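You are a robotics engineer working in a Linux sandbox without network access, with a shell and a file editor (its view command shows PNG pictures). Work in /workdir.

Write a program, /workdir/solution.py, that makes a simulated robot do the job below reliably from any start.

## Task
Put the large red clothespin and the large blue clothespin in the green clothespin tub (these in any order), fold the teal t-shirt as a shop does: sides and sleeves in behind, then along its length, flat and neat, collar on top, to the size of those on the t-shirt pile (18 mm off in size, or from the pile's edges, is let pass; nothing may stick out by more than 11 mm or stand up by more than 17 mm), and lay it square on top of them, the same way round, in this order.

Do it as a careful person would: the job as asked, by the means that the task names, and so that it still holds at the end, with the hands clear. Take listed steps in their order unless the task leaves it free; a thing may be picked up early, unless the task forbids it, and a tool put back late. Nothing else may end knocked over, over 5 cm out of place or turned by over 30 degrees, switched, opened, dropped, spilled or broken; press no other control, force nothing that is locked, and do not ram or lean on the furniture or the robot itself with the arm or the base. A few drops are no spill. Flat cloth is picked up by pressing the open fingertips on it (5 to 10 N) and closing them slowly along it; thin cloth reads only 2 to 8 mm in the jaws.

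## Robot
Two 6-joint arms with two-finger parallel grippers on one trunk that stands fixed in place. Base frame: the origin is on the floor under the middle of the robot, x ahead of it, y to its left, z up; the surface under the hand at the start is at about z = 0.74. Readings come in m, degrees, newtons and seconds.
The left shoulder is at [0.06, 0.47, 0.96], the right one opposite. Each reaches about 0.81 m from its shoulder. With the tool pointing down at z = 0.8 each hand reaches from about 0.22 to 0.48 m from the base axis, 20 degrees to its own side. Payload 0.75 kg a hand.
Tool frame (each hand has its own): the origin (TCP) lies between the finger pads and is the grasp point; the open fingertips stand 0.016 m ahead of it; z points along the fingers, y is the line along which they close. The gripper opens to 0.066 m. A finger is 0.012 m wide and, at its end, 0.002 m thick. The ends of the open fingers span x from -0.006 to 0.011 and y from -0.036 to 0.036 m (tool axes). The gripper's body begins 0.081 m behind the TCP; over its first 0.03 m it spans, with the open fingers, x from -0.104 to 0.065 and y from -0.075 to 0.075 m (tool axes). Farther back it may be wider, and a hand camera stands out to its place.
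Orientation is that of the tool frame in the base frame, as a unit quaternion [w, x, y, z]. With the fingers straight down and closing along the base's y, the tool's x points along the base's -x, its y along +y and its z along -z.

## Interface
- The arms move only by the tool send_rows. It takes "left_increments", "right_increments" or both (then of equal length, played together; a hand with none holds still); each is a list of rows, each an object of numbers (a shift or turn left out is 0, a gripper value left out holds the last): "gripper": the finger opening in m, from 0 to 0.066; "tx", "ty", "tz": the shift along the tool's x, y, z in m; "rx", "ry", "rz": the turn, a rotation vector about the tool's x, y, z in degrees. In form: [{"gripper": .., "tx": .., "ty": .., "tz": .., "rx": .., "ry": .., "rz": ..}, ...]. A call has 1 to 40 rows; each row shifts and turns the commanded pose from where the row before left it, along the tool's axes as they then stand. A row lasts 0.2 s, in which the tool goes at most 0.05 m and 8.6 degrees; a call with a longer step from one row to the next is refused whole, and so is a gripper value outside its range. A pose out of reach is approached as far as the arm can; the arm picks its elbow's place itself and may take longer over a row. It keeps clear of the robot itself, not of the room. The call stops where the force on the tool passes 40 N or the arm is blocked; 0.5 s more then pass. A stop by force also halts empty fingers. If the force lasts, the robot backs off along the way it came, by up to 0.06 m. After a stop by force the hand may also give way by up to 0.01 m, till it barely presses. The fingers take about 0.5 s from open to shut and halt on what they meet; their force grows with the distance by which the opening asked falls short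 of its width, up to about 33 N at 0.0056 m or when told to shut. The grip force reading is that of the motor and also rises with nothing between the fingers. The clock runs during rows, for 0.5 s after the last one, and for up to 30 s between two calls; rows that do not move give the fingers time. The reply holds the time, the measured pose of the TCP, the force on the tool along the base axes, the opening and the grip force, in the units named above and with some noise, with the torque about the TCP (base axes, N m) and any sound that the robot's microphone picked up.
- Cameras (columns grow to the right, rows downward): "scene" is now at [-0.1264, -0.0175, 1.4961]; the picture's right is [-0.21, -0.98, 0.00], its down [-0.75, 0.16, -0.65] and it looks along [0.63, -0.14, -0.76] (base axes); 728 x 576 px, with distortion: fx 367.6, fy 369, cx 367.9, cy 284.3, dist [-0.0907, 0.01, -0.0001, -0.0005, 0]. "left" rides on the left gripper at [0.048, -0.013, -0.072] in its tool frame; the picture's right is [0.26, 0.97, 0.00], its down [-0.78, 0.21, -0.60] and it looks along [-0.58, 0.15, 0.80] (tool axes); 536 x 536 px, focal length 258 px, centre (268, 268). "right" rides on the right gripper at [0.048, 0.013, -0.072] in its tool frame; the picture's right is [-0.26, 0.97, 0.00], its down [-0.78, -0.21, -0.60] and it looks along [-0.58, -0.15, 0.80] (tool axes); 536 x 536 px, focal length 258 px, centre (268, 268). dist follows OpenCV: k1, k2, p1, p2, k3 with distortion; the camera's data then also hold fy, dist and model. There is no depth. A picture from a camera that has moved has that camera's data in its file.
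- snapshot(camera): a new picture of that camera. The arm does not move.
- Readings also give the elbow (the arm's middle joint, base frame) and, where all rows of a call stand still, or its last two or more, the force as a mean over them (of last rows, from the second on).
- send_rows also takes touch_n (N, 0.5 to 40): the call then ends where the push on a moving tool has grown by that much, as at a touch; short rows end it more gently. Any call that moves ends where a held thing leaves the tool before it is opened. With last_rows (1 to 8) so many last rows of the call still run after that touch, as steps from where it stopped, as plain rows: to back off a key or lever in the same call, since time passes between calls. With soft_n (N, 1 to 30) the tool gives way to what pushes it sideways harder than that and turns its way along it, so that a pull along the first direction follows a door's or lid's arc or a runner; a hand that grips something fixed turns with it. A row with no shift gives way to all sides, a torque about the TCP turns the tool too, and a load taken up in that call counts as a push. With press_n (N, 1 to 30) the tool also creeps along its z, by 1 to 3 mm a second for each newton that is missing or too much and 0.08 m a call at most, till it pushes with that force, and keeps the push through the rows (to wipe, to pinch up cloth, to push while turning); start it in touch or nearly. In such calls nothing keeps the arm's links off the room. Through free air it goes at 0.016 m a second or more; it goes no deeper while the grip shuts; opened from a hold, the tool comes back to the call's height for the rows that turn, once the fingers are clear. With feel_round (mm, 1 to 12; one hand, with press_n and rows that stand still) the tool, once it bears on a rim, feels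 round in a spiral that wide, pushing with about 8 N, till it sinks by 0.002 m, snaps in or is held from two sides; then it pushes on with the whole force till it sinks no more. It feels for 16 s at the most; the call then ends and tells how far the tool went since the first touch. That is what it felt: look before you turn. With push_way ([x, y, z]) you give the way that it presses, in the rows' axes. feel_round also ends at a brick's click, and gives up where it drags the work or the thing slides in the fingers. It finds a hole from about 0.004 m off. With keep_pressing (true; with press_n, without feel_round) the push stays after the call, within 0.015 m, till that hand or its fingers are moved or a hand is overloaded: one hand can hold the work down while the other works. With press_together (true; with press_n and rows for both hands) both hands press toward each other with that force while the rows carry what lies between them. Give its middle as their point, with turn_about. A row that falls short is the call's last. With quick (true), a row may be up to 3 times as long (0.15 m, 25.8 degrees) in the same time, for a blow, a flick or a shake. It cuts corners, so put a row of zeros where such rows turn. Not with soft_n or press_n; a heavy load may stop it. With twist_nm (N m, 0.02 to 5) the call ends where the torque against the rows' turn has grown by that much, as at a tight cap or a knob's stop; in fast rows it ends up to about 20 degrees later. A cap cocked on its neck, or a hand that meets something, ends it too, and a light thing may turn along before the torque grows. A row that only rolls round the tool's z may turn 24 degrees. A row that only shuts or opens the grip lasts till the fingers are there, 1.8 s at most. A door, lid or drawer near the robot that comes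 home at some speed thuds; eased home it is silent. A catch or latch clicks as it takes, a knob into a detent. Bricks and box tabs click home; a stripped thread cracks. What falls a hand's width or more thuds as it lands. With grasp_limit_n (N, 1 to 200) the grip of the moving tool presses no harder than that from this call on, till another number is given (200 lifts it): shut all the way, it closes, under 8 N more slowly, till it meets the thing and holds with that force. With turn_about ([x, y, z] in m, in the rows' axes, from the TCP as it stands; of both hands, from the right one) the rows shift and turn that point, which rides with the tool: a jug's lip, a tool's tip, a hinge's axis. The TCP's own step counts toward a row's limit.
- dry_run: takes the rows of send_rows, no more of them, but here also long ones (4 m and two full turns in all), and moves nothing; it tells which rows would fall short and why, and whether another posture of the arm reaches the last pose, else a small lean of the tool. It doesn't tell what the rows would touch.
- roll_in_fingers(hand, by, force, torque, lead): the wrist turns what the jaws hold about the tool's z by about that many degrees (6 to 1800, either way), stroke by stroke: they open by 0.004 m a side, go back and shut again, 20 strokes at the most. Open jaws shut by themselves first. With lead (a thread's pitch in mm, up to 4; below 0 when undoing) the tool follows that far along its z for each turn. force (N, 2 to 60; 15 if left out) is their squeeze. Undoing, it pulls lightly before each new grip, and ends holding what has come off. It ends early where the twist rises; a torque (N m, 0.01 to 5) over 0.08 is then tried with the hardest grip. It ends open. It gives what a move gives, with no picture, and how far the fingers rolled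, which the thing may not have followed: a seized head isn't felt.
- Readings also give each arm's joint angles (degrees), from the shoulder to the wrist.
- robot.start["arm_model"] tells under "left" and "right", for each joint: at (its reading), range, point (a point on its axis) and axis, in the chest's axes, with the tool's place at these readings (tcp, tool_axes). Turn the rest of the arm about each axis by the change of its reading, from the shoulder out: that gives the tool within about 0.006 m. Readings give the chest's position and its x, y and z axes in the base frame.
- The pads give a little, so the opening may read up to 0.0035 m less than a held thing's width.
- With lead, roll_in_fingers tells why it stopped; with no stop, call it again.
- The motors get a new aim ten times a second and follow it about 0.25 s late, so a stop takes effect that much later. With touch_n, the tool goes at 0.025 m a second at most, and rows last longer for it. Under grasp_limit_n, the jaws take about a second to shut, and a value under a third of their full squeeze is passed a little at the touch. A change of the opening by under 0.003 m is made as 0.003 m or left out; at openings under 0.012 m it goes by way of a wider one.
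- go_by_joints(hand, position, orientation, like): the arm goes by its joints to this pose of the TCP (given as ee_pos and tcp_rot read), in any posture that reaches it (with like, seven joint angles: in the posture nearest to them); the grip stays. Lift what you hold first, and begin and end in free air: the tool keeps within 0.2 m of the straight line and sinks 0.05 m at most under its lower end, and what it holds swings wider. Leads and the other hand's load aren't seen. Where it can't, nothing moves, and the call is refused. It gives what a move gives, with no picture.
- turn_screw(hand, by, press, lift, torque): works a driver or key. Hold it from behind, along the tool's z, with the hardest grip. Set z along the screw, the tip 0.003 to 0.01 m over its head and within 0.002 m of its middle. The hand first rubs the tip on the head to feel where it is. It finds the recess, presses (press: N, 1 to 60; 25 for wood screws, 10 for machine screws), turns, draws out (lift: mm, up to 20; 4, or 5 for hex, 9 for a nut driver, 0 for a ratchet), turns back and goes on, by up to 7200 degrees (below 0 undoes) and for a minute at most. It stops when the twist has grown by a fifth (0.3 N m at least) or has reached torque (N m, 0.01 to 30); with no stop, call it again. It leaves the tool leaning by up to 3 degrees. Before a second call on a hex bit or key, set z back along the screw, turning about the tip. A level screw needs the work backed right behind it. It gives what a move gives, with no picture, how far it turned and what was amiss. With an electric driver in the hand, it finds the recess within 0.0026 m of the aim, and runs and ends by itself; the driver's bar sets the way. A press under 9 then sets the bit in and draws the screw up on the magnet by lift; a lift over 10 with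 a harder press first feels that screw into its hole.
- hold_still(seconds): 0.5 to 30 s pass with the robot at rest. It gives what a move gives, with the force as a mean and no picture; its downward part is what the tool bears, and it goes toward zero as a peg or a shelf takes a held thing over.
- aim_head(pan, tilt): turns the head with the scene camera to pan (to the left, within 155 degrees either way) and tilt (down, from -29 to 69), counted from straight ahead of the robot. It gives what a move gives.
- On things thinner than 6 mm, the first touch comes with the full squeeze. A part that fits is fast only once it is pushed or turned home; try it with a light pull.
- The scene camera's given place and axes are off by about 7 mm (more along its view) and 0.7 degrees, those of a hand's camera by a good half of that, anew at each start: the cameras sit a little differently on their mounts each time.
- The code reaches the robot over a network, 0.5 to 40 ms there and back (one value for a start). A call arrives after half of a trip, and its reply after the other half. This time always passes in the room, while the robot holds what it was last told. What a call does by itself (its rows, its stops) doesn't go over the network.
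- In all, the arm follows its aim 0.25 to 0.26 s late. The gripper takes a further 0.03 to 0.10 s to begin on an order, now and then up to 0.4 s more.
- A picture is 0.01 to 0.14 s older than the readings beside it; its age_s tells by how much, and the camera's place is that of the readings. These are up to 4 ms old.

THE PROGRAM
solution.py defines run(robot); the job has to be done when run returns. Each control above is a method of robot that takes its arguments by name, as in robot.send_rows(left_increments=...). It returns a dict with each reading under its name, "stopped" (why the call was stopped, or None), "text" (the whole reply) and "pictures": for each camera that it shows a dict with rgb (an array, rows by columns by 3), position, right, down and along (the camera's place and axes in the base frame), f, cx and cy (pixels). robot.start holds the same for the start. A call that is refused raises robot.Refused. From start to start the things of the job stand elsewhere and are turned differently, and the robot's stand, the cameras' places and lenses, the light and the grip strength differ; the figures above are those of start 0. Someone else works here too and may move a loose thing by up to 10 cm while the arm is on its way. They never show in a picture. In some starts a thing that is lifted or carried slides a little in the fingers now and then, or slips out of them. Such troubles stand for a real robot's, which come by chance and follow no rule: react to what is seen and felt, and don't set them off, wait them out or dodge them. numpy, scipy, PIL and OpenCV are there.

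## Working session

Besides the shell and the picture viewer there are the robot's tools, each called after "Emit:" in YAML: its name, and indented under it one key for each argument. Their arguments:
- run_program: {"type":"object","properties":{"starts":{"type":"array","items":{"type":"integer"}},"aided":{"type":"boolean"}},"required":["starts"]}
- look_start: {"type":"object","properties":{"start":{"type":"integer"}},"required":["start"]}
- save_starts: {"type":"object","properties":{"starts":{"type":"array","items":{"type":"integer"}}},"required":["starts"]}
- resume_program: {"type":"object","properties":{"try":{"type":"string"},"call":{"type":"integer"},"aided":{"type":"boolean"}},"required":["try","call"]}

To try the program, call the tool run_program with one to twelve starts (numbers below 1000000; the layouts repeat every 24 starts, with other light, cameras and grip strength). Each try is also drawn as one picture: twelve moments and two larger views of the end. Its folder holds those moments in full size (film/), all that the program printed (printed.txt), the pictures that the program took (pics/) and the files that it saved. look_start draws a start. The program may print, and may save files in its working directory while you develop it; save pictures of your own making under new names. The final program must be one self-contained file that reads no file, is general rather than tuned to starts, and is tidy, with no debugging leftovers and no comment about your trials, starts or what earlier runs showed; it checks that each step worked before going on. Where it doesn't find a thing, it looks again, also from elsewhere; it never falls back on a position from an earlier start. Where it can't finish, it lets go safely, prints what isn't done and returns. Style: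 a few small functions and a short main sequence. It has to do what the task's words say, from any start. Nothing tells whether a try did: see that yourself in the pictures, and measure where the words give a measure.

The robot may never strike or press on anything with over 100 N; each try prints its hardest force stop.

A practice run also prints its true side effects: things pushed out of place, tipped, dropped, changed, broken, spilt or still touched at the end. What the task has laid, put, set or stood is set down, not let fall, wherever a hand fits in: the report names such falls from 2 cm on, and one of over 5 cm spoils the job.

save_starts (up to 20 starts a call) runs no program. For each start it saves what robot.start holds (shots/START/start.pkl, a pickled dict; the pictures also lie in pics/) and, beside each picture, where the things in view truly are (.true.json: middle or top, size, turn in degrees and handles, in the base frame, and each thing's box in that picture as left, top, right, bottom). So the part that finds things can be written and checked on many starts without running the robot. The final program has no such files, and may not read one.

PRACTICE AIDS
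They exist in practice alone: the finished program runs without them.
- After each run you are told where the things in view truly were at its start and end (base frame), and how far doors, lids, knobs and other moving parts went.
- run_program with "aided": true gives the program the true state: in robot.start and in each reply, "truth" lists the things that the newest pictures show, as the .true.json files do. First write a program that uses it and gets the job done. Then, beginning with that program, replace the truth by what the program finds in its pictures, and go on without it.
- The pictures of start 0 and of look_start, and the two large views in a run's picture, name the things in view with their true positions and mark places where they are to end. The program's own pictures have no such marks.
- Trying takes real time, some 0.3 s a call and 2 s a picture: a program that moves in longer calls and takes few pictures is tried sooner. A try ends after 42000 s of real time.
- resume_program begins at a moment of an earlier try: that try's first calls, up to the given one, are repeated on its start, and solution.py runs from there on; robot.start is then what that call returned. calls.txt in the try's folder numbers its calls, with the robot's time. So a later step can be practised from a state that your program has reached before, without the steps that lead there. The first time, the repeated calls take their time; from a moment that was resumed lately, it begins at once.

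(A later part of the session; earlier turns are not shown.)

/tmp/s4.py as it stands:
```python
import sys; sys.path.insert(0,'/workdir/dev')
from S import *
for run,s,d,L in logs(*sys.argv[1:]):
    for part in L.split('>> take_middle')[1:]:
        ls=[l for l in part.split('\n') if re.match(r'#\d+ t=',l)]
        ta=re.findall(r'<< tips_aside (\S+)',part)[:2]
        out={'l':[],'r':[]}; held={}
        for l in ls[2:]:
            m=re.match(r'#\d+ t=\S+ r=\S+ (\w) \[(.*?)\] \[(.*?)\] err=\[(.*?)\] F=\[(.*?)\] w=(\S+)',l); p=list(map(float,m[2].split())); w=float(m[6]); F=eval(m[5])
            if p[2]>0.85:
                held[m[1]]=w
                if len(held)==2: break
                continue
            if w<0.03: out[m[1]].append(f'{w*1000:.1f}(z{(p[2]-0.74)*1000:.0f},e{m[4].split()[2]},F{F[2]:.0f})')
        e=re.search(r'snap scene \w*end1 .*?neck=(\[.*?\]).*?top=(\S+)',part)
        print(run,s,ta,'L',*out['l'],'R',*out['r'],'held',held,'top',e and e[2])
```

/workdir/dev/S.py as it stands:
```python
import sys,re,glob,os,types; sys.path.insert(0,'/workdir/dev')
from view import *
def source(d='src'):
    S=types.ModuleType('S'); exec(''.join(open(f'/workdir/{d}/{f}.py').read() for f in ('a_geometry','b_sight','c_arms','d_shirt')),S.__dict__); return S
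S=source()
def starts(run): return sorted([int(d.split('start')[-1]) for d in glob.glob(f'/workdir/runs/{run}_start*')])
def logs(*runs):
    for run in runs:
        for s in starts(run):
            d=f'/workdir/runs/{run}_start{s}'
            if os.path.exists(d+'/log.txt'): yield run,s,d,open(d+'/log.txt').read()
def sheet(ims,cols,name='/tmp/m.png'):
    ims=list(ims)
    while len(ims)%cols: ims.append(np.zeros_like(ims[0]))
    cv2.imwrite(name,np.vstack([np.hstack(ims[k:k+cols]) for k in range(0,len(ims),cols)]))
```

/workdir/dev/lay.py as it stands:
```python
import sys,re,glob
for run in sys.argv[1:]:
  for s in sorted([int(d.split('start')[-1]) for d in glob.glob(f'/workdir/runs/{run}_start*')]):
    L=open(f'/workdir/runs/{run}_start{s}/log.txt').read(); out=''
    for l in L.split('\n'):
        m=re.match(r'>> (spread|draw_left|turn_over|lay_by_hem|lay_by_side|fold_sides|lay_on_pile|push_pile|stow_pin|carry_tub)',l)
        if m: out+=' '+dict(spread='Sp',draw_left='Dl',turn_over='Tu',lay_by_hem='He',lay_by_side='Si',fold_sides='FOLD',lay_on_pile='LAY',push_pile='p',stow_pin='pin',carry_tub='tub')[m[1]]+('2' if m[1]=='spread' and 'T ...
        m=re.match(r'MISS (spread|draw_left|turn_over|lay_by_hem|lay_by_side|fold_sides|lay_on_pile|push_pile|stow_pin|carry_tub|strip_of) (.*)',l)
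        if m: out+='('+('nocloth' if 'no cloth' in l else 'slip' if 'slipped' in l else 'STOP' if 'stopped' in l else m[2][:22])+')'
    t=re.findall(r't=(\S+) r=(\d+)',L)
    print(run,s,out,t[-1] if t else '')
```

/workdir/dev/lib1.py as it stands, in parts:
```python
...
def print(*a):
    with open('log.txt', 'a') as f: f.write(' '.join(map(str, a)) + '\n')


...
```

Emit:
run_program:
  starts: [68,69,70,59,52,54,55,61,65,48,60,71]
  aided: true

```text
start 68: the program ran to its end; ended at 292 s after 138 calls; force stops 0; side effects: tee pile was pushed out of place; picture: runs/031_start68/film.png
truly, at the start (base frame, m): large red clothespin middle [0.285, 0.12, 0.748], turned -59.0 degrees; peg tub top [0.571, 0.119, 0.744], turned -115.0 degrees; large blue clothespin middle [0.381, 0.124, 0.748], turned -80.0 degrees; teal t-shirt middle [0.467, -0.245, 0.768], its own corners (two of the hem, then the upper outer ends) [[0.464, -0.289, 0.743], [0.406, -0.266, 0.741], [0.504, -0.108, 0.741], [0.499, -0.327, 0.745]], the middle of its top edge [0.517, -0.301, 0.742], 22% lying open; green clothespin tub middle [0.571, 0.119, 0.76], turned -115.0 degrees
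truly, at the end (base frame, m): large red clothespin middle [0.646, 0.433, 0.752], turned -116.0 degrees; peg tub top [0.657, 0.426, 0.744], turned -116.0 degrees; large blue clothespin middle [0.675, 0.419, 0.752], turned -119.0 degrees; teal t-shirt middle [0.396, -0.212, 0.792], its own corners (two of the hem, then the upper outer ends) [[0.504, -0.108, 0.787], [0.536, -0.207, 0.794], [0.417, -0.192, 0.791], [0.455, -0.226, 0.796]], the middle of its top edge [0.493, -0.184, 0.799], 30% lying open; folded orange t-shirt middle [0.408, -0.205, 0.771], turned -70.0 degrees; folded yellow t-shirt middle [0.418, -0.202, 0.75], turned -72.0 degrees; green clothespin tub middle [0.657, 0.426, 0.76], turned -116.0 degrees; red shop towel middle [0.623, 0.676, 0.758], its own corners [[0.579, 0.685, 0.741], [0.543, 0.618, 0.755], [0.661, 0.527, 0.742], [0.641, 0.803, 0.741]], 33% lying open

start 69: the program ran to its end; ended at 338 s after 150 calls; force stops 0; side effects: tee pile was pushed out of place; picture: runs/031_start69/film.png
truly, at the start (base frame, m): large red clothespin middle [0.396, 0.128, 0.748], turned 42.0 degrees; peg tub top [0.639, 0.137, 0.744], turned -83.0 degrees; large blue clothespin middle [0.454, 0.251, 0.748], turned -148.0 degrees; teal t-shirt middle [0.517, -0.209, 0.768], its own corners (two of the hem, then the upper outer ends) [[0.53, -0.25, 0.743], [0.468, -0.25, 0.741], [0.503, -0.067, 0.741], [0.577, -0.274, 0.745]], the middle of its top edge [0.585, -0.242, 0.742], 22% lying open
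truly, at the end (base frame, m): large red clothespin middle [0.641, 0.418, 0.752], turned 102.0 degrees; peg tub top [0.661, 0.425, 0.744], turned -84.0 degrees; large blue clothespin middle [0.671, 0.422, 0.752], turned 101.0 degrees; teal t-shirt middle [0.492, -0.209, 0.787], its own corners (two of the hem, then the upper outer ends) [[0.539, -0.04, 0.764], [0.631, -0.244, 0.743], [0.625, -0.258, 0.773], [0.529, -0.147, 0.787]], the middle of its top edge [0.58, -0.177, 0.787], 35% lying open; folded orange t-shirt middle [0.479, -0.191, 0.771], turned -73.0 degrees; green clothespin tub middle [0.661, 0.425, 0.76], turned -84.0 degrees; folded yellow t-shirt middle [0.492, -0.188, 0.75], turned -72.0 degrees

start 70: the program ran to its end; ended at 267 s after 124 calls; force stops 0; side effects: tee pile was pushed out of place; picture: runs/031_start70/film.png
truly, at the start (base frame, m): large red clothespin middle [0.352, 0.091, 0.748], turned 68.0 degrees; peg tub top [0.577, 0.123, 0.744], turned -116.0 degrees; large blue clothespin middle [0.413, 0.048, 0.748], turned -93.0 degrees; teal t-shirt middle [0.437, -0.235, 0.768], its own corners (two of the hem, then the upper outer ends) [[0.447, -0.277, 0.743], [0.385, -0.274, 0.741], [0.432, -0.093, 0.741], [0.492, -0.304, 0.745]], the middle of its top edge [0.502, -0.273, 0.742], 22% lying open; green clothespin tub middle [0.577, 0.123, 0.76], turned -116.0 degrees
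truly, at the end (base frame, m): large red clothespin middle [0.662, 0.386, 0.752], turned 68.0 degrees; peg tub top [0.677, 0.377, 0.744], turned -115.0 degrees; large blue clothespin middle [0.694, 0.37, 0.752], turned -118.0 degrees; teal t-shirt middle [0.382, -0.22, 0.793], its own corners (two of the hem, then the upper outer ends) [[0.47, -0.135, 0.794], [0.505, -0.203, 0.792], [0.442, -0.207, 0.797], [0.43, -0.217, 0.802]], the middle of its top edge [0.491, -0.195, 0.791], 28% lying open; folded orange t-shirt middle [0.392, -0.222, 0.771], turned -70.0 degrees; folded yellow t-shirt middle [0.403, -0.22, 0.75], turned -70.0 degrees; red shop towel middle [0.673, 0.626, 0.758], its own corners [[0.629, 0.635, 0.741], [0.593, 0.568, 0.755], [0.711, 0.477, 0.742], [0.691, 0.753, 0.741]], 33% lying open; green clothespin tub middle [0.677, 0.377, 0.76], turned -115.0 degrees

start 59: the program ran to its end; ended at 265 s after 127 calls; force stops 0; side effects: tee pile was pushed out of place; picture: runs/031_start59/film.png
truly, at the start (base frame, m): large red clothespin middle [0.256, 0.036, 0.748], turned -63.0 degrees; peg tub top [0.522, 0.044, 0.744], turned -114.0 degrees; large blue clothespin middle [0.375, 0.152, 0.748], turned -128.0 degrees; teal t-shirt middle [0.32, -0.222, 0.768], its own corners (two of the hem, then the upper outer ends) [[0.329, -0.264, 0.743], [0.267, -0.259, 0.741], [0.318, -0.08, 0.741], [0.373, -0.292, 0.745]], the middle of its top edge [0.383, -0.262, 0.742], 22% lying open; green clothespin tub middle [0.522, 0.044, 0.76], turned -114.0 degrees
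truly, at the end (base frame, m): large red clothespin middle [0.653, 0.411, 0.752], turned -121.0 degrees; peg tub top [0.666, 0.394, 0.744], turned -117.0 degrees; large blue clothespin middle [0.683, 0.393, 0.752], turned -122.0 degrees; teal t-shirt middle [0.378, -0.24, 0.793], its own corners (two of the hem, then the upper outer ends) [[0.475, -0.127, 0.792], [0.523, -0.231, 0.791], [0.403, -0.204, 0.786], [0.429, -0.257, 0.797]], the middle of its top edge [0.461, -0.187, 0.795], 29% lying open; folded orange t-shirt middle [0.392, -0.229, 0.771], turned -68.0 degrees; red shop towel middle [0.573, 0.626, 0.758], its own corners [[0.529, 0.635, 0.741], [0.493, 0.568, 0.755], [0.611, 0.477, 0.742], [0.591, 0.753, 0.741]], 33% lying open; folded yellow t-shirt middle [0.403, -0.227, 0.75], turned -70.0 degrees; green clothespin tub middle [0.666, 0.394, 0.76], turned -117.0 degrees

start 52: the program ran to its end; ended at 245 s after 119 calls; force stops 0; side effects: tee pile was pushed out of place; picture: runs/031_start52/film.png
truly, at the start (base frame, m): large red clothespin middle [0.302, 0.197, 0.748], turned -70.0 degrees; peg tub top [0.554, 0.218, 0.744], turned -124.0 degrees; large blue clothespin middle [0.381, 0.116, 0.748], turned -107.0 degrees; teal t-shirt middle [0.47, -0.106, 0.768], its own corners (two of the hem, then the upper outer ends) [[0.484, -0.146, 0.743], [0.422, -0.149, 0.741], [0.45, 0.035, 0.741], [0.532, -0.168, 0.745]], the middle of its top edge [0.538, -0.137, 0.742], 22% lying open; green clothespin tub middle [0.554, 0.218, 0.76], turned -124.0 degrees
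truly, at the end (base frame, m): large red clothespin middle [0.674, 0.407, 0.752], turned 55.0 degrees; peg tub top [0.656, 0.421, 0.744], turned -124.0 degrees; large blue clothespin middle [0.645, 0.426, 0.752], turned 56.0 degrees; teal t-shirt middle [0.394, -0.223, 0.792], its own corners (two of the hem, then the upper outer ends) [[0.49, -0.106, 0.79], [0.526, -0.243, 0.792], [0.474, -0.201, 0.787], [0.434, -0.242, 0.794]], the middle of its top edge [0.486, -0.175, 0.788], 28% lying open; folded orange t-shirt middle [0.395, -0.218, 0.771], turned -71.0 degrees; folded yellow t-shirt middle [0.406, -0.216, 0.75], turned -72.0 degrees; green clothespin tub middle [0.656, 0.421, 0.76], turned -124.0 degrees; red shop towel middle [0.623, 0.726, 0.758], its own corners [[0.579, 0.735, 0.741], [0.543, 0.668, 0.755], [0.661, 0.577, 0.742], [0.641, 0.853, 0.741]], 33% lying open

start 54: the program ran to its end; ended at 273 s after 133 calls; force stops 0; side effects: tee pile was pushed out of place; picture: runs/031_start54/film.png
truly, at the start (base frame, m): large red clothespin middle [0.328, 0.131, 0.748], turned -88.0 degrees; peg tub top [0.586, 0.096, 0.744], turned -123.0 degrees; large blue clothespin middle [0.397, 0.208, 0.748], turned 88.0 degrees; teal t-shirt middle [0.536, -0.2, 0.768], its own corners (two of the hem, then the upper outer ends) [[0.551, -0.24, 0.743], [0.489, -0.244, 0.741], [0.513, -0.059, 0.741], [0.599, -0.261, 0.745]], the middle of its top edge [0.605, -0.229, 0.742], 22% lying open; green clothespin tub middle [0.586, 0.096, 0.76], turned -123.0 degrees
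truly, at the end (base frame, m): large red clothespin middle [0.651, 0.431, 0.752], turned -126.0 degrees; peg tub top [0.657, 0.423, 0.744], turned -125.0 degrees; large blue clothespin middle [0.678, 0.408, 0.752], turned 57.0 degrees; teal t-shirt middle [0.401, -0.232, 0.793], its own corners (two of the hem, then the upper outer ends) [[0.513, -0.154, 0.788], [0.537, -0.233, 0.792], [0.436, -0.21, 0.792], [0.453, -0.238, 0.803]], the middle of its top edge [0.506, -0.202, 0.801], 28% lying open; folded orange t-shirt middle [0.405, -0.23, 0.771], turned -72.0 degrees; folded yellow t-shirt middle [0.415, -0.227, 0.75], turned -72.0 degrees; green clothespin tub middle [0.657, 0.423, 0.76], turned -125.0 degrees

start 55: the program ran to its end; ended at 271 s after 134 calls; force stops 0; side effects: tee pile was pushed out of place; picture: runs/031_start55/film.png
truly, at the start (base frame, m): large red clothespin middle [0.332, 0.145, 0.748], turned -72.0 degrees; peg tub top [0.534, 0.153, 0.744], turned -73.0 degrees; large blue clothespin middle [0.422, 0.123, 0.748], turned -74.0 degrees; teal t-shirt middle [0.521, -0.183, 0.768], its own corners (two of the hem, then the upper outer ends) [[0.517, -0.226, 0.743], [0.46, -0.202, 0.741], [0.564, -0.047, 0.741], [0.551, -0.266, 0.745]], the middle of its top edge [0.57, -0.241, 0.742], 22% lying open; green clothespin tub middle [0.534, 0.153, 0.76], turned -73.0 degrees
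truly, at the end (base frame, m): large red clothespin middle [0.64, 0.429, 0.752], turned -73.0 degrees; peg tub top [0.654, 0.432, 0.744], turned -73.0 degrees; large blue clothespin middle [0.67, 0.44, 0.752], turned -72.0 degrees; teal t-shirt middle [0.414, -0.213, 0.794], its own corners (two of the hem, then the upper outer ends) [[0.514, -0.132, 0.791], [0.548, -0.22, 0.793], [0.449, -0.199, 0.795], [0.476, -0.215, 0.808]], the middle of its top edge [0.519, -0.211, 0.806], 28% lying open; folded orange t-shirt middle [0.418, -0.206, 0.771], turned -76.0 degrees; folded yellow t-shirt middle [0.427, -0.202, 0.75], turned -76.0 degrees; green clothespin tub middle [0.654, 0.432, 0.76], turned -73.0 degrees

start 61: the program ran to its end; ended at 269 s after 127 calls; force stops 0; side effects: tee pile was pushed out of place; picture: runs/031_start61/film.png
truly, at the start (base frame, m): large red clothespin middle [0.28, 0.212, 0.748], turned 21.0 degrees; peg tub top [0.545, 0.276, 0.744], turned -82.0 degrees; large blue clothespin middle [0.433, 0.366, 0.748], turned -117.0 degrees; teal t-shirt middle [0.456, -0.052, 0.768], its own corners (two of the hem, then the upper outer ends) [[0.463, -0.095, 0.743], [0.402, -0.086, 0.741], [0.463, 0.09, 0.741], [0.506, -0.125, 0.745]], the middle of its top edge [0.518, -0.095, 0.742], 22% lying open; green clothespin tub middle [0.545, 0.276, 0.76], turned -82.0 degrees; folded orange t-shirt middle [0.413, -0.352, 0.771], turned -119.0 degrees
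truly, at the end (base frame, m): large red clothespin middle [0.644, 0.429, 0.752], turned -82.0 degrees; peg tub top [0.659, 0.424, 0.744], turned -82.0 degrees; large blue clothespin middle [0.674, 0.431, 0.752], turned 101.0 degrees; teal t-shirt middle [0.429, -0.206, 0.792], its own corners (two of the hem, then the upper outer ends) [[0.55, -0.14, 0.791], [0.551, -0.212, 0.792], [0.5, -0.199, 0.789], [0.479, -0.22, 0.796]], the middle of its top edge [0.532, -0.157, 0.798], 29% lying open; folded orange t-shirt middle [0.439, -0.206, 0.771], turned -79.0 degrees; folded yellow t-shirt middle [0.451, -0.2, 0.75], turned -82.0 degrees; green clothespin tub middle [0.659, 0.424, 0.76], turned -82.0 degrees

start 65: the program ran to its end; ended at 251 s after 122 calls; force stops 0; side effects: tee pile was pushed out of place; picture: runs/031_start65/film.png
truly, at the start (base frame, m): large red clothespin middle [0.462, 0.135, 0.748], turned -122.0 degrees; peg tub top [0.576, 0.312, 0.744], turned -96.0 degrees; large blue clothespin middle [0.405, 0.284, 0.748], turned -122.0 degrees; teal t-shirt middle [0.501, -0.026, 0.768], its own corners (two of the hem, then the upper outer ends) [[0.498, -0.069, 0.743], [0.44, -0.047, 0.741], [0.538, 0.111, 0.741], [0.533, -0.108, 0.745]], the middle of its top edge [0.551, -0.082, 0.742], 22% lying open; green clothespin tub middle [0.576, 0.312, 0.76], turned -96.0 degrees
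truly, at the end (base frame, m): large red clothespin middle [0.625, 0.43, 0.752], turned -107.0 degrees; peg tub top [0.657, 0.425, 0.744], turned -101.0 degrees; large blue clothespin middle [0.664, 0.416, 0.752], turned -104.0 degrees; teal t-shirt middle [0.413, -0.224, 0.793], its own corners (two of the hem, then the upper outer ends) [[0.531, -0.156, 0.781], [0.535, -0.233, 0.796], [0.462, -0.201, 0.788], [0.471, -0.244, 0.801]], the middle of its top edge [0.519, -0.18, 0.791], 28% lying open; folded orange t-shirt middle [0.414, -0.218, 0.771], turned -75.0 degrees; folded yellow t-shirt middle [0.424, -0.213, 0.75], turned -75.0 degrees; green clothespin tub middle [0.657, 0.425, 0.76], turned -101.0 degrees

start 48: the program ran to its end; ended at 260 s after 128 calls; force stops 0; side effects: tee pile was pushed out of place; picture: runs/031_start48/film.png
truly, at the start (base frame, m): large red clothespin middle [0.292, 0.067, 0.748], turned 167.0 degrees; peg tub top [0.552, 0.215, 0.744], turned -64.0 degrees; large blue clothespin middle [0.448, 0.064, 0.748], turned -96.0 degrees; teal t-shirt middle [0.483, -0.173, 0.768], its own corners (two of the hem, then the upper outer ends) [[0.485, -0.216, 0.743], [0.425, -0.2, 0.741], [0.506, -0.032, 0.741], [0.524, -0.251, 0.745]], the middle of its top edge [0.54, -0.223, 0.742], 22% lying open; green clothespin tub middle [0.552, 0.215, 0.76], turned -64.0 degrees
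truly, at the end (base frame, m): large red clothespin middle [0.637, 0.422, 0.752], turned 113.0 degrees; peg tub top [0.658, 0.427, 0.744], turned -66.0 degrees; large blue clothespin middle [0.666, 0.435, 0.752], turned -67.0 degrees; teal t-shirt middle [0.378, -0.225, 0.792], its own corners (two of the hem, then the upper outer ends) [[0.476, -0.119, 0.788], [0.506, -0.213, 0.793], [0.413, -0.19, 0.786], [0.437, -0.227, 0.795]], the middle of its top edge [0.469, -0.178, 0.789], 30% lying open; folded orange t-shirt middle [0.381, -0.214, 0.771], turned -65.0 degrees; folded yellow t-shirt middle [0.392, -0.216, 0.75], turned -68.0 degrees; green clothespin tub middle [0.658, 0.427, 0.76], turned -66.0 degrees; red shop towel middle [0.623, 0.677, 0.758], its own corners [[0.579, 0.685, 0.741], [0.543, 0.618, 0.755], [0.661, 0.528, 0.742], [0.64, 0.804, 0.741]], 33% lying open

start 60: the program ran to its end; ended at 324 s after 163 calls; force stops 0; side effects: tee pile was pushed out of place; picture: runs/031_start60/film.png
truly, at the start (base frame, m): large red clothespin middle [0.276, 0.227, 0.748], turned -65.0 degrees; peg tub top [0.604, 0.17, 0.744], turned -71.0 degrees; large blue clothespin middle [0.475, 0.315, 0.748], turned -68.0 degrees; teal t-shirt middle [0.474, -0.005, 0.768], its own corners (two of the hem, then the upper outer ends) [[0.487, -0.046, 0.743], [0.425, -0.047, 0.741], [0.457, 0.137, 0.741], [0.534, -0.069, 0.745]], the middle of its top edge [0.541, -0.037, 0.742], 22% lying open; green clothespin tub middle [0.604, 0.17, 0.76], turned -71.0 degrees
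truly, at the end (base frame, m): large red clothespin middle [0.646, 0.427, 0.752], turned -70.0 degrees; peg tub top [0.656, 0.435, 0.744], turned -70.0 degrees; large blue clothespin middle [0.678, 0.436, 0.752], turned -68.0 degrees; teal t-shirt middle [0.373, -0.23, 0.794], its own corners (two of the hem, then the upper outer ends) [[0.485, -0.142, 0.791], [0.476, -0.202, 0.798], [0.43, -0.197, 0.804], [0.429, -0.249, 0.797]], the middle of its top edge [0.463, -0.173, 0.798], 26% lying open; folded orange t-shirt middle [0.387, -0.22, 0.771], turned -68.0 degrees; folded yellow t-shirt middle [0.401, -0.219, 0.75], turned -68.0 degrees; green clothespin tub middle [0.656, 0.435, 0.76], turned -70.0 degrees

start 71: the program ran to its end; ended at 277 s after 150 calls; force stops 0; side effects: tee pile was pushed out of place; picture: runs/031_start71/film.png
truly, at the start (base frame, m): large red clothespin middle [0.294, 0.342, 0.748], turned 132.0 degrees; peg tub top [0.463, 0.253, 0.744], turned -93.0 degrees; large blue clothespin middle [0.272, 0.241, 0.748], turned -86.0 degrees; teal t-shirt middle [0.488, -0.028, 0.768], its own corners (two of the hem, then the upper outer ends) [[0.483, -0.071, 0.743], [0.426, -0.045, 0.741], [0.535, 0.107, 0.741], [0.515, -0.112, 0.745]], the middle of its top edge [0.535, -0.087, 0.742], 22% lying open; green clothespin tub middle [0.463, 0.253, 0.76], turned -93.0 degrees
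truly, at the end (base frame, m): large red clothespin middle [0.643, 0.438, 0.752], turned 87.0 degrees; peg tub top [0.658, 0.429, 0.744], turned -93.0 degrees; large blue clothespin middle [0.673, 0.431, 0.752], turned -94.0 degrees; teal t-shirt middle [0.384, -0.235, 0.792], its own corners (two of the hem, then the upper outer ends) [[0.478, -0.103, 0.792], [0.508, -0.219, 0.791], [0.425, -0.182, 0.787], [0.433, -0.279, 0.798]], the middle of its top edge [0.478, -0.175, 0.792], 28% lying open; folded orange t-shirt middle [0.397, -0.226, 0.771], turned -67.0 degrees; folded yellow t-shirt middle [0.407, -0.226, 0.75], turned -69.0 degrees; green clothespin tub middle [0.658, 0.429, 0.76], turned -93.0 degrees
```

```bash
cd /workdir; cp -r src src_031; cp dev/x.py dev/x031.py; python3 dev/lay.py 031; python3 /tmp/s4.py 031 | cut -c1-200; for d in runs/031*; do echo $d $(grep -h 'VARIANT\|HORIZON' $d/log.txt) $(grep 'edges drape' $d/log.txt | python3 -c "
import sys,numpy as np
for l in sys.stdin:
    e=np.array(eval(l.split('evenly')[1])); print(f'{np.ptp(e)}({(e.max()+e.min())/2:.0f})',end=' ')"); grep -h '^NIP' $d/log.txt; done; COLS=4 RES=0.00075 python3 dev/pk.py 031 all end1
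```

```text
031 48  pin pin tub Sp He Si- FOLD p p LAY ('260.4', '3420')
031 52  pin pin tub Sp He Si- FOLD p p LAY ('245.4', '2908')
031 54  pin pin tub Sp He Si- FOLD p p p LAY ('273.1', '3211')
031 55  pin pin tub Sp He Si- FOLD p p p LAY ('271.1', '3483')
031 59  pin pin tub Sp He Si- FOLD p p LAY ('265.0', '3806')
031 60  pin pin tub Sp He Si- FOLD p p LAY ('323.9', '4494')
031 61  pin pin tub Sp He Si- FOLD p LAY ('269.4', '3711')
031 65  pin pin tub Sp He Si- FOLD p p LAY ('251.4', '2858')
031 68  pin pin tub Sp He Si- FOLD p p LAY ('291.9', '3888')
031 69  pin pin tub Sp He Si- FOLD p p p LAY ('337.8', '4349')
031 70  pin pin tub Sp He Si- FOLD p p LAY ('266.5', '3444')
031 71  pin pin tub Sp He Si- FOLD p p LAY ('276.7', '3762')
031 48 ['0.011', '-0.004'] L 10.1(z24,e23,F18) R 4.8(z19,e14,F7) 18.8(z19,e20,F9) held {'l': 0.007, 'r': 0.0062} top 0.809
031 52 ['0.013', '-0.012'] L 7.8(z26,e24,F18) R 7.8(z15,e12,F3) held {'l': 0.0068, 'r': 0.004} top 0.815
031 54 ['-0.007', '0.007'] L 5.9(z23,e20,F16) R 7.0(z25,e18,F10) held {'l': 0.0046, 'r': 0.0059} top 0.817
031 55 ['-0.003', '0.006'] L 6.5(z20,e17,F12) R 6.1(z21,e13,F8) held {'l': 0.0061, 'r': 0.0058} top 0.818
031 59 ['0.013', '-0.006'] L 5.9(z30,e29,F21) R 4.2(z18,e10,F7) 9.5(z18,e15,F9) held {'l': 0.0056, 'r': 0.0053} top 0.827
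031 60 ['0.007', '-0.002'] L 5.7(z17,e13,F11) 4.2(z17,e11,F9) 6.8(z18,e16,F14) 6.0(z17,e15,F12) 6.8(z18,e17,F14) 6.8(z18,e14,F10) R 6.5(z19,e15,F6) 6.0(z18,e13,F8) 5.5(z17,e15,F8) 5.2(z17,e11,F5) 7.8(
031 61 ['0.006', '-0.016'] L 8.4(z23,e22,F15) R 5.9(z23,e21,F10) held {'l': 0.0073, 'r': 0.0057} top 0.81
031 65 ['-0.008', '0.013'] L 7.4(z20,e17,F15) R 5.9(z20,e22,F11) held {'l': 0.0062, 'r': 0.0059} top 0.811
031 68 ['0.008', '-0.005'] L 6.3(z22,e20,F16) R 4.0(z20,e14,F9) 11.8(z20,e19,F9) held {'l': 0.0055, 'r': 0.0065} top 0.812
031 69 ['0.004', '0.002'] L 7.0(z24,e19,F14) R 2.6(z23,e12,F5) 3.2(z22,e17,F8) 6.7(z22,e24,F12) held {'l': 0.0064, 'r': 0.0038} top 0.823
031 70 ['0.01', '-0.011'] L 5.4(z21,e19,F13) 6.0(z21,e24,F18) R 5.4(z20,e15,F10) 7.2(z20,e21,F9) held {'l': 0.0051, 'r': 0.0066} top 0.814
031 71 ['0.008', '-0.003'] L 7.4(z23,e20,F16) 6.8(z23,e20,F16) 6.8(z22,e18,F14) 6.7(z24,e20,F18) 6.7(z22,e18,F16) 8.6(z23,e19,F18) R 6.5(z20,e19,F6) 6.5(z20,e16,F6) 6.8(z19,e16,F8) 6.5(z20,e15,F4) 6.7
runs/031_start48 VARIANT 0.018 HORIZON 0.0 226(8) 224(5)
NIP pitch [0.  2.5] dir [-75, -70] w [0.0076, 0.0188] H2 H1 S1 S2 N [ 28  22 -24 -25 -19]
runs/031_start52 VARIANT 0.003 HORIZON -2.0 226(-5)
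NIP pitch [0.  3.9] dir [-75, -70] w [0.0078, 0.0078] H2 H1 S1 S2 N [ 24  21 -18 -13 -16]
runs/031_start54 VARIANT 0.018 HORIZON 0.0 196(0) 211(4)
NIP pitch [-0.   2.5] dir [-74, -74] w [0.0059, 0.007] H2 H1 S1 S2 N [ 18  19 -17 -25 -17]
runs/031_start55 VARIANT 0.003 HORIZON -2.0 213(14) 210(-1)
NIP pitch [-0.   4.5] dir [-72, -62] w [0.0065, 0.0061] H2 H1 S1 S2 N [ 29  24 -18 -18 -19]
runs/031_start59 VARIANT 0.018 HORIZON 0.5 202(19) 224(7) 222(4)
NIP pitch [0. 2.] dir [-76, -76] w [0.0059, 0.0095] H2 H1 S1 S2 N [ 32  21 -19 -26 -17]
runs/031_start60 VARIANT 0.003 HORIZON 3.5 HORIZON 3.0 191(12) 194(4) 198(2) 192(-2)
NIP pitch [-0.   0.5] dir [-74, -69] w [0.0057, 0.0065] H2 H1 S1 S2 N [ 21  22 -21 -12 -12]
NIP pitch [ 3.  -4.5] dir [-74, -74] w [0.0042, 0.006] H2 H1 S1 S2 N [ 17  20 -12 -14 -14]
NIP pitch [-3.  3.] dir [-74, -69] w [0.0068, 0.0055] H2 H1 S1 S2 N [ 10  17 -26  -6 -20]
NIP pitch [ 6. -2.] dir [-74, -74] w [0.006, 0.0052] H2 H1 S1 S2 N [21 17 -7 -9 -8]
NIP pitch [-6.   5.5] dir [-74, -64] w [0.0068, 0.0078] H2 H1 S1 S2 N [ 22  22 -19  -5 -16]
NIP pitch [-0.  -0.5] dir [-74, -69] w [0.0068, 0.0065] H2 H1 S1 S2 N [ 19  25 -17 -11 -17]
runs/031_start61 VARIANT 0.018 HORIZON -5.0 223(14) 228(3)
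NIP pitch [0.  6.9] dir [-76, -66] w [0.0084, 0.0059] H2 H1 S1 S2 N [ 26  27 -22 -24 -18]
runs/031_start65 VARIANT 0.018 HORIZON -1.0 220(12) 225(2)
NIP pitch [-0.   2.9] dir [-76, -71] w [0.0074, 0.0059] H2 H1 S1 S2 N [ 28  24 -17 -22 -16]
runs/031_start68 VARIANT 0.003 HORIZON -2.0 216(2) 219(0)
NIP pitch [-0.   4.5] dir [-74, -69] w [0.0063, 0.0118] H2 H1 S1 S2 N [ 28  20 -26 -42 -26]
runs/031_start69 VARIANT 0.003 HORIZON 0.0 280(15) 280(1)
NIP pitch [ 9.  -9.5] dir [-54, -54] w [0.007, 0.0067] H2 H1 S1 S2 N [ 26   8 -12 -22 -14]
runs/031_start70 VARIANT 0.003 HORIZON 1.0 220(17) 218(3)
NIP pitch [-0.   1.5] dir [-75, -70] w [0.006, 0.0072] H2 H1 S1 S2 N [ 20  21 -16 -32 -22]
runs/031_start71 VARIANT 0.018 HORIZON 0.0 HORIZON -0.5 213(10) 212(1)
NIP pitch [0.  3.4] dir [-76, -71] w [0.0074, 0.0065] H2 H1 S1 S2 N [ 25  23 -22 -15 -15]
NIP pitch [ 3.  -1.7] dir [-76, -76] w [0.0068, 0.0065] H2 H1 S1 S2 N [ 21  18 -15 -20 -15]
NIP pitch [-3.   5.9] dir [-76, -71] w [0.0068, 0.0068] H2 H1 S1 S2 N [ 18  18 -16 -11 -12]
NIP pitch [6.  1.5] dir [-76, -71] w [0.0067, 0.0065] H2 H1 S1 S2 N [ 20  15 -10 -12 -10]
NIP pitch [-6.  9.] dir [-76, -66] w [0.0067, 0.0067] H2 H1 S1 S2 N [ 19  22 -18  -8 -14]
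NIP pitch [0. 3.] dir [-76, -71] w [0.0086, 0.0067] H2 H1 S1 S2 N [ 25  21 -23 -17 -20]
```

View /tmp/m.png

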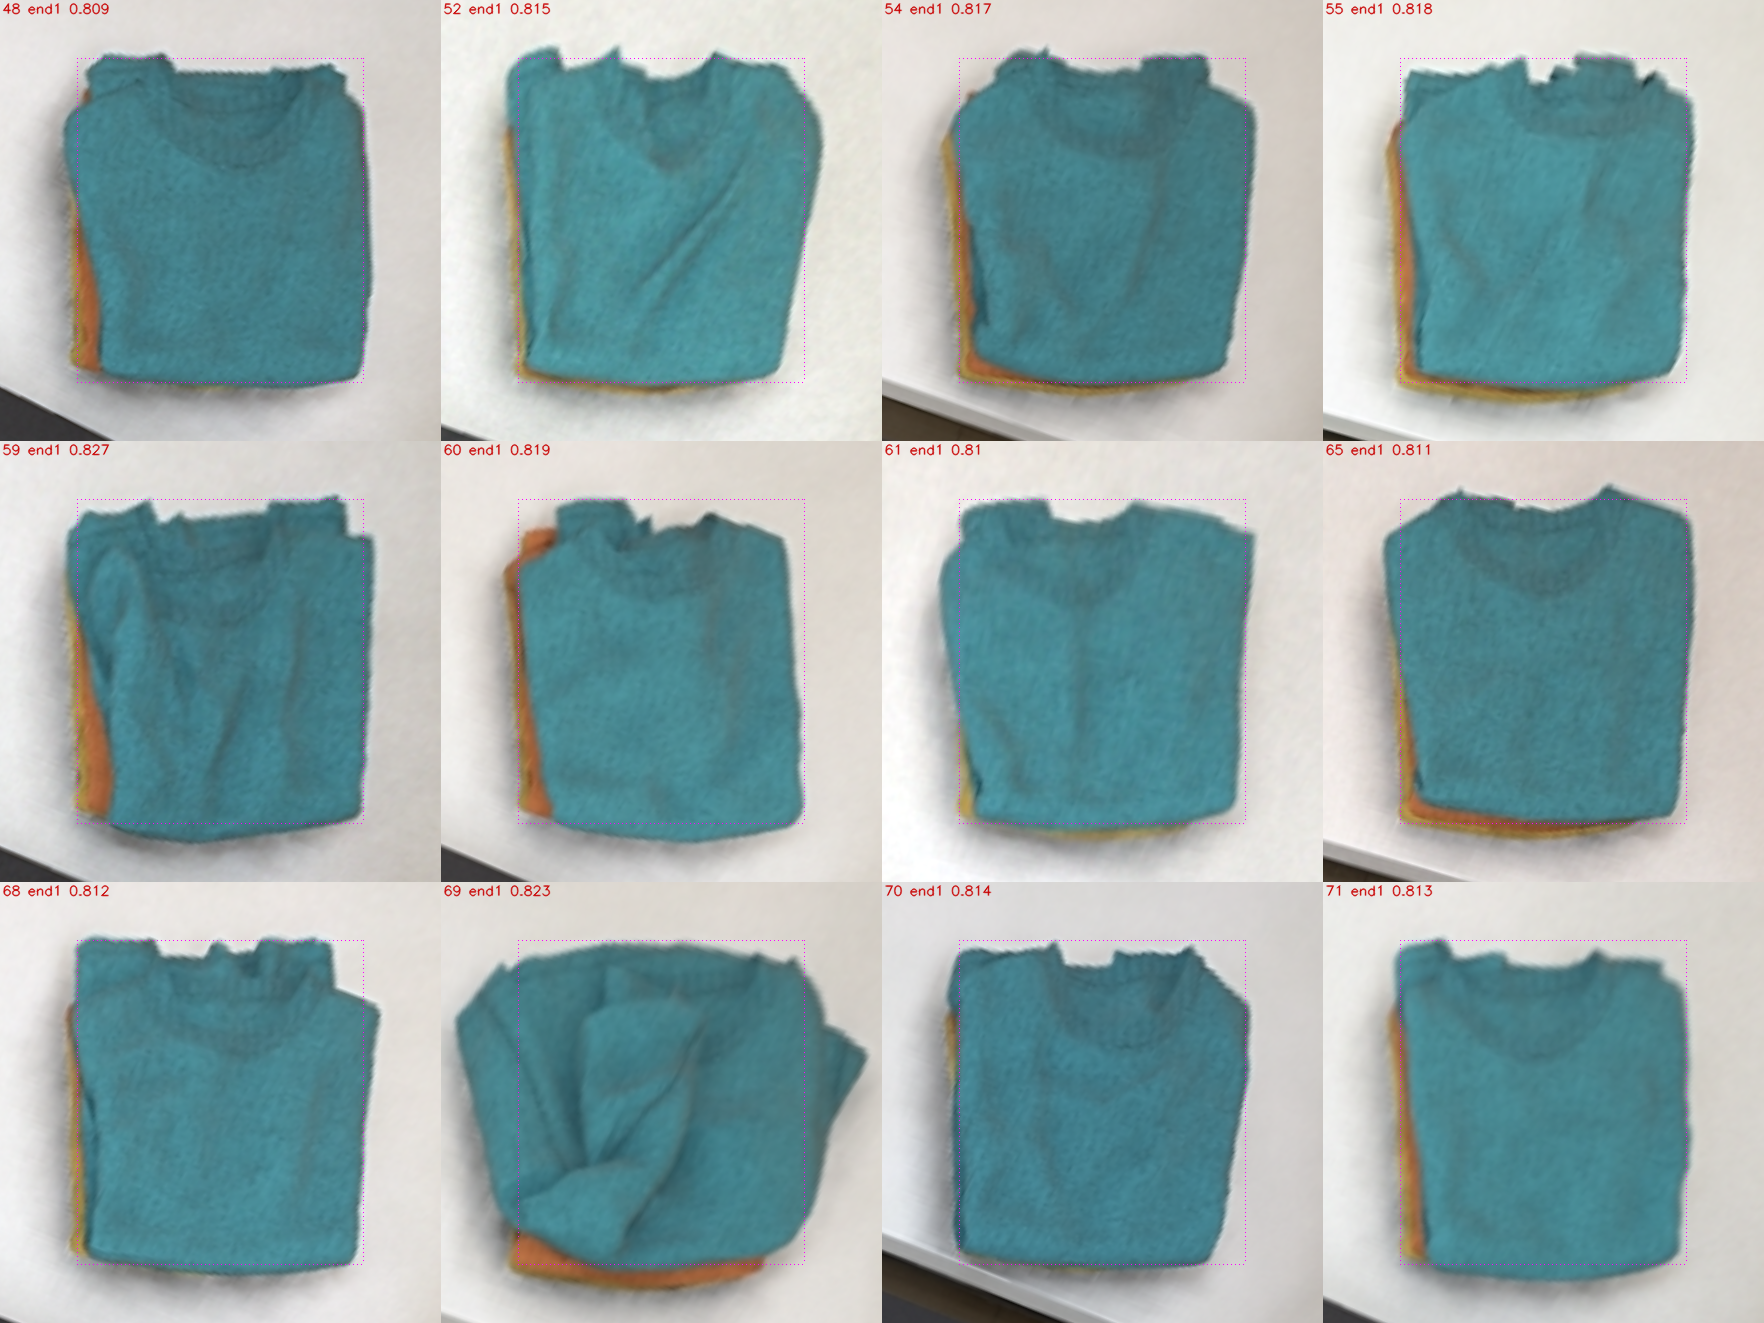

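```bash
cd /workdir; grep -v '!!\|PILE' runs/031_start69/log.txt | sed -n '/>> fold_sides/,$p' | grep -v 'push_pile\|seepile' | cut -c1-200 | head -75; grep -h '>> take_middle' runs/031*/log.txt; COLS=6 python3 dev/view.py 031 69,59,68 layout3,foldsides0,foldontopile0,@hang,@hangL,@hangR 0.2 0.8 -0.22 0.38 0.002
```

```text
>> fold_sides ['S', 'pic']
<< hem_angle [-81, 0.005]
<< fold_lines [[0.474, 0.211, 0.0], -84.218, [0.538, -0.251, 0.0]]
>> pinch ['pic', {'left': [0.566, 0.208, 0.0], 'right': [0.621, -0.195, 0.0]}, {'left': -84.218, 'right': 95.782}, 0.003]
#80 t=158.9 r=1300 l [0.569 0.207 0.784] [-83   0   0] err=[3 1 1] F=[-8.4, 4.1, 2.6] w=0.041
#80 t=158.9 r=1300 r [ 0.618 -0.194  0.786] [95 10  5] err=[ 0  0 -1] F=[-11.0, -5.7, 3.4] w=0.0413
#81 snap left takefarfoldL0 
<< offset [0.003, -0.001, -0.0]
#82 snap right takefarfoldR0 
<< offset [-0.003, -0.001, -0.0]
#83 t=161.6 r=1349 l [0.575 0.199 0.759] [-84   1  -1] err=[ 8 -5 16] F=[6.4, -3.8, 13.1] w=0.0048
#83 t=161.6 r=1349 r [ 0.622 -0.191  0.759] [96 11  6] err=[ 7  4 14] F=[-4.8, -2.3, 10.1] w=0.0
#84 t=162.8 r=1376 r [ 0.612 -0.197  0.775] [95  8  4] err=[ -2  -2 -17] F=[10.4, 4.3, -4.0] w=0.0486
#85 t=165.5 r=1441 r [ 0.625 -0.188  0.76 ] [96 12  6] err=[10  7 21] F=[-1.5, -1.2, 14.1] w=0.0038
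<< pinch {'left': [0.567, 0.206, 0.0], 'right': [0.617, -0.195, 0.0]}
#86 t=167.1 r=1476 l [0.53  0.208 0.889] [-84  -1   0] err=[ -2  -1 -11] F=[14.1, -7.8, -1.3] w=0.0042
#86 t=167.1 r=1476 r [ 0.575 -0.207  0.879] [96  0  0] err=[  1   0 -21] F=[1.3, -0.3, -4.5] w=0.0038
#87 t=175.7 r=1641 l [0.415 0.35  0.85 ] [-76  -1   0] err=[-107  -27   82] F=[-6.7, 0.4, 1.5] w=0.0042
#87 t=175.7 r=1641 r [ 0.519 -0.051  0.848] [104   8   8] err=[-104  -22   80] F=[-10.3, -8.1, 0.1] w=0.0032
#88 t=178.1 r=1698 l [0.519 0.373 0.768] [-76  -1   0] err=[-3 -4  0] F=[-8.1, 0.2, 3.5] w=0.0042
#88 t=178.1 r=1698 r [ 0.621 -0.024  0.77 ] [104  33  26] err=[-2  5  2] F=[-2.9, -1.0, 2.4] w=0.0032
#89 snap scene foldsides0 own=[[0.487, 0.389, 0.742], [0.427, 0.369, 0.742], [0.627, 0.058, 0.741], [0.533, -0.013, 0.745]] neck=[0.562, -0.071, 0.742] open=0.45 top=0.787  [-0.02   0.002  0.   ]
   edges fold_sides [[-81, 95], [-73, 109]]
#90 t=186.9 r=1878 l [0.424 0.351 0.858] [-76  -1   0] err=[-117  -31   90] F=[-6.7, 1.4, 2.0] w=0.0042
#90 t=186.9 r=1878 r [ 0.526 -0.05   0.858] [104  10   9] err=[-116  -25   90] F=[-12.8, -10.7, 0.1] w=0.0032
#91 t=189.1 r=1945 l [0.537 0.377 0.769] [-76  -1   0] err=[-4 -5  1] F=[-9.0, 0.6, 2.3] w=0.0042
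#91 t=189.1 r=1945 r [ 0.638 -0.019  0.768] [104  47  36] err=[-5  5  0] F=[-10.7, -9.1, 6.6] w=0.0032
#92 snap scene foldsides1 own=[[0.506, 0.394, 0.742], [0.425, 0.372, 0.742], [0.626, 0.061, 0.741], [0.553, -0.008, 0.745]] neck=[0.58, -0.06, 0.742] open=0.47 top=0.781  [-0.02   0.002  0.   ]
   edges fold_sides [[-73, 103], [-65, 124]]
#93 t=197.9 r=2224 l [0.433 0.354 0.866] [-76  -1   0] err=[-124  -32   98] F=[-6.1, 0.5, 0.1] w=0.0042
#93 t=197.9 r=2224 r [ 0.534 -0.049  0.866] [104  12  11] err=[-124  -29   98] F=[-13.4, -10.9, -0.3] w=0.0029
#94 t=200.1 r=2276 l [0.554 0.382 0.769] [-76  -1   0] err=[-3 -4  1] F=[-10.4, 0.8, 2.1] w=0.0042
#94 t=200.1 r=2276 r [ 0.65  -0.018  0.77 ] [104  47  37] err=[-8  2  2] F=[-9.9, -8.0, 4.7] w=0.0026
#95 t=200.9 r=2295 l [0.554 0.382 0.769] [-76  -1   0] err=[0 0 0] F=[-9.6, 1.4, 2.3] w=0.0042
#95 t=200.9 r=2295 r [ 0.651 -0.018  0.77 ] [104  48  37] err=[0 0 1] F=[-5.3, -4.5, 3.4] w=0.0026
#96 snap scene foldsides2 own=[[0.523, 0.399, 0.742], [0.435, 0.371, 0.742], [0.625, 0.06, 0.741], [0.562, -0.006, 0.745]] neck=[0.59, -0.06, 0.742] open=0.48 top=0.784  [-0.02   0.002  0.   ]
   edges fold_sides [[-64, 121], [-58, 133]]
#97 t=209.7 r=2541 l [0.442 0.356 0.868] [-76   0   0] err=[-125  -32  101] F=[-7.0, 1.0, 1.2] w=0.0042
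#97 t=209.7 r=2541 r [ 0.54  -0.05   0.868] [104  14  12] err=[-128  -32  100] F=[-13.2, -9.8, -0.9] w=0.0026
#98 t=211.8 r=2613 l [0.567 0.385 0.765] [-76   0   0] err=[ 0 -3 -3] F=[-9.4, 0.3, 1.8] w=0.0042
#98 t=211.8 r=2613 r [ 0.658 -0.023  0.776] [104  48  36] err=[-10  -5   8] F=[-10.1, -11.0, 5.5] w=0.0026
#99 t=212.5 r=2637 l [0.568 0.385 0.765] [-76   0   0] err=[1 0 0] F=[-9.9, 1.2, 3.2] w=0.0042
#99 t=212.5 r=2637 r [ 0.658 -0.023  0.777] [104  48  36] err=[0 0 0] F=[-9.3, -10.7, 5.2] w=0.0026
#100 snap scene foldsides3 own=[[0.538, 0.401, 0.742], [0.444, 0.374, 0.742], [0.634, 0.056, 0.741], [0.568, -0.002, 0.746]] neck=[0.596, -0.061, 0.742] open=0.5 top=0.787  [-0.02   0.002  0.   ]
   edges fold_sides [[-52, 144], [-47, 146]]
#101 t=213.7 r=2674 l [0.569 0.386 0.765] [-76   0   0] err=[ 2  1 -3] F=[-0.2, -0.8, -0.2] w=0.0218
#101 t=213.7 r=2674 r [ 0.659 -0.023  0.777] [104  49  36] err=[ 1  0 -2] F=[2.8, 1.8, -0.1] w=0.0214
#102 t=217.7 r=2702 l [0.332 0.502 0.997] [-1  0  0] err=[ 2  2 -3] F=[5.2, 0.7, 0.8] w=0.0218
#102 t=217.7 r=2702 r [ 0.329 -0.5    0.987] [0 1 2] err=[ -1   0 -13] F=[5.8, -0.9, 1.0] w=0.0214
#103 snap scene foldontopile0 own=[[0.535, 0.4, 0.742], [0.445, 0.374, 0.742], [0.634, 0.056, 0.741], [0.567, -0.002, 0.746]] neck=[0.592, -0.064, 0.742] open=0.51 top=0.778  [-0.02   0.002  0.   ]
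   edges strip_of [[-102, 97], [-99, 87]]
<< strip_of ['[..]', -74.085, [0.522, 0.145, 0.0]]
#104 t=219.8 r=2705 r [ 0.59  -0.608  1.107] [-1 23 -4] err=[ -9  -8 -13] F=[-11.0, 3.7, -6.4] w=0.0214
<< box [[0.627, -0.527, 0.0], -2.161]
#106 t=228.2 r=2715 r [ 0.673 -0.464  0.856] [123  11  15] err=[ -5   0 -24] F=[1.6, -0.3, -4.3] w=0.025
#107 t=232.0 r=2718 r [ 0.595 -0.603  1.094] [ 0 22 -4] err=[ -5  -3 -27] F=[1.7, 0.3, -2.6] w=0.025
<< box [[0.589, -0.393, 0.0], 27.031]
#109 t=240.0 r=2726 r [ 0.618 -0.416  0.857] [123  -4   6] err=[ -5   3 -20] F=[0.8, -0.1, -3.7] w=0.0656
#110 t=243.7 r=2729 r [ 0.595 -0.606  1.092] [ 0 22 -4] err=[ -5  -7 -28] F=[1.5, -0.5, -4.1] w=0.0656
<< box [[0.549, -0.323, 0.0], 33.996]
#112 t=252.4 r=2779 r [ 0.504 -0.304  0.76 ] [106  -1  12] err=[  -3   36 -117] F=[4.8, 1.6, 3.1] w=0.065
#113 t=254.0 r=2790 r [ 0.501 -0.34   0.86 ] [107  -2   6] err=[ -6   1 -17] F=[0.7, 0.3, -3.9] w=0.0656
#114 t=257.3 r=2792 r [ 0.592 -0.605  1.106] [ 0 24 -4] err=[ -8  -5 -14] F=[-11.2, 3.5, -5.9] w=0.0656
<< box [[0.481, -0.197, 0.0], 20.095]
>> lay_on_pile [['[..]', -74.085, [0.522, 0.145, 0.0]], [[0.481, -0.197, 0.0], 20.095]]
>> take_middle [-74.085, [0.522, 0.145, 0.0]]
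#116 t=263.0 r=2799 l [0.579 0.172 0.788] [-144   -1  -11] err=[ 3  9 -1] F=[-13.4, 7.3, 2.1] w=0.0598
#116 t=263.0 r=2799 r [0.466 0.119 0.79 ] [31 35 33] err=[ 7 -3 -1] F=[-6.8, -11.7, 4.8] w=0.0595
#117 snap left takemiddleL0 
#118 snap right takemiddleR0 
<< tips_aside 0.004
<< tips_aside 0.002
HORIZON 0.0
#119 t=265.5 r=2803 l [0.578 0.172 0.789] [-144   -1  -12] err=[1 9 0] F=[-12.7, 6.1, 2.2] w=0.0598
#119 t=265.5 r=2803 r [0.467 0.119 0.785] [31 35 33] err=[ 8 -3 -5] F=[-5.2, -11.5, 4.6] w=0.0595
>> take_middle [-75.404, [0.428, 0.123, 0.0]]
>> take_middle [-75.388, [0.427, 0.128, 0.0]]
>> take_middle [-73.708, [0.42, 0.125, 0.0]]
>> take_middle [-72.383, [0.456, 0.133, 0.0]]
>> take_middle [-75.705, [0.424, 0.123, 0.0]]
>> take_middle [-73.653, [0.434, 0.134, 0.0]]
>> take_middle [-75.847, [0.439, 0.123, 0.0]]
>> take_middle [-75.819, [0.424, 0.124, 0.0]]
>> take_middle [-74.341, [0.442, 0.124, 0.0]]
>> take_middle [-74.085, [0.522, 0.145, 0.0]]
>> take_middle [-74.564, [0.442, 0.126, 0.0]]
>> take_middle [-76.047, [0.425, 0.124, 0.0]]
```

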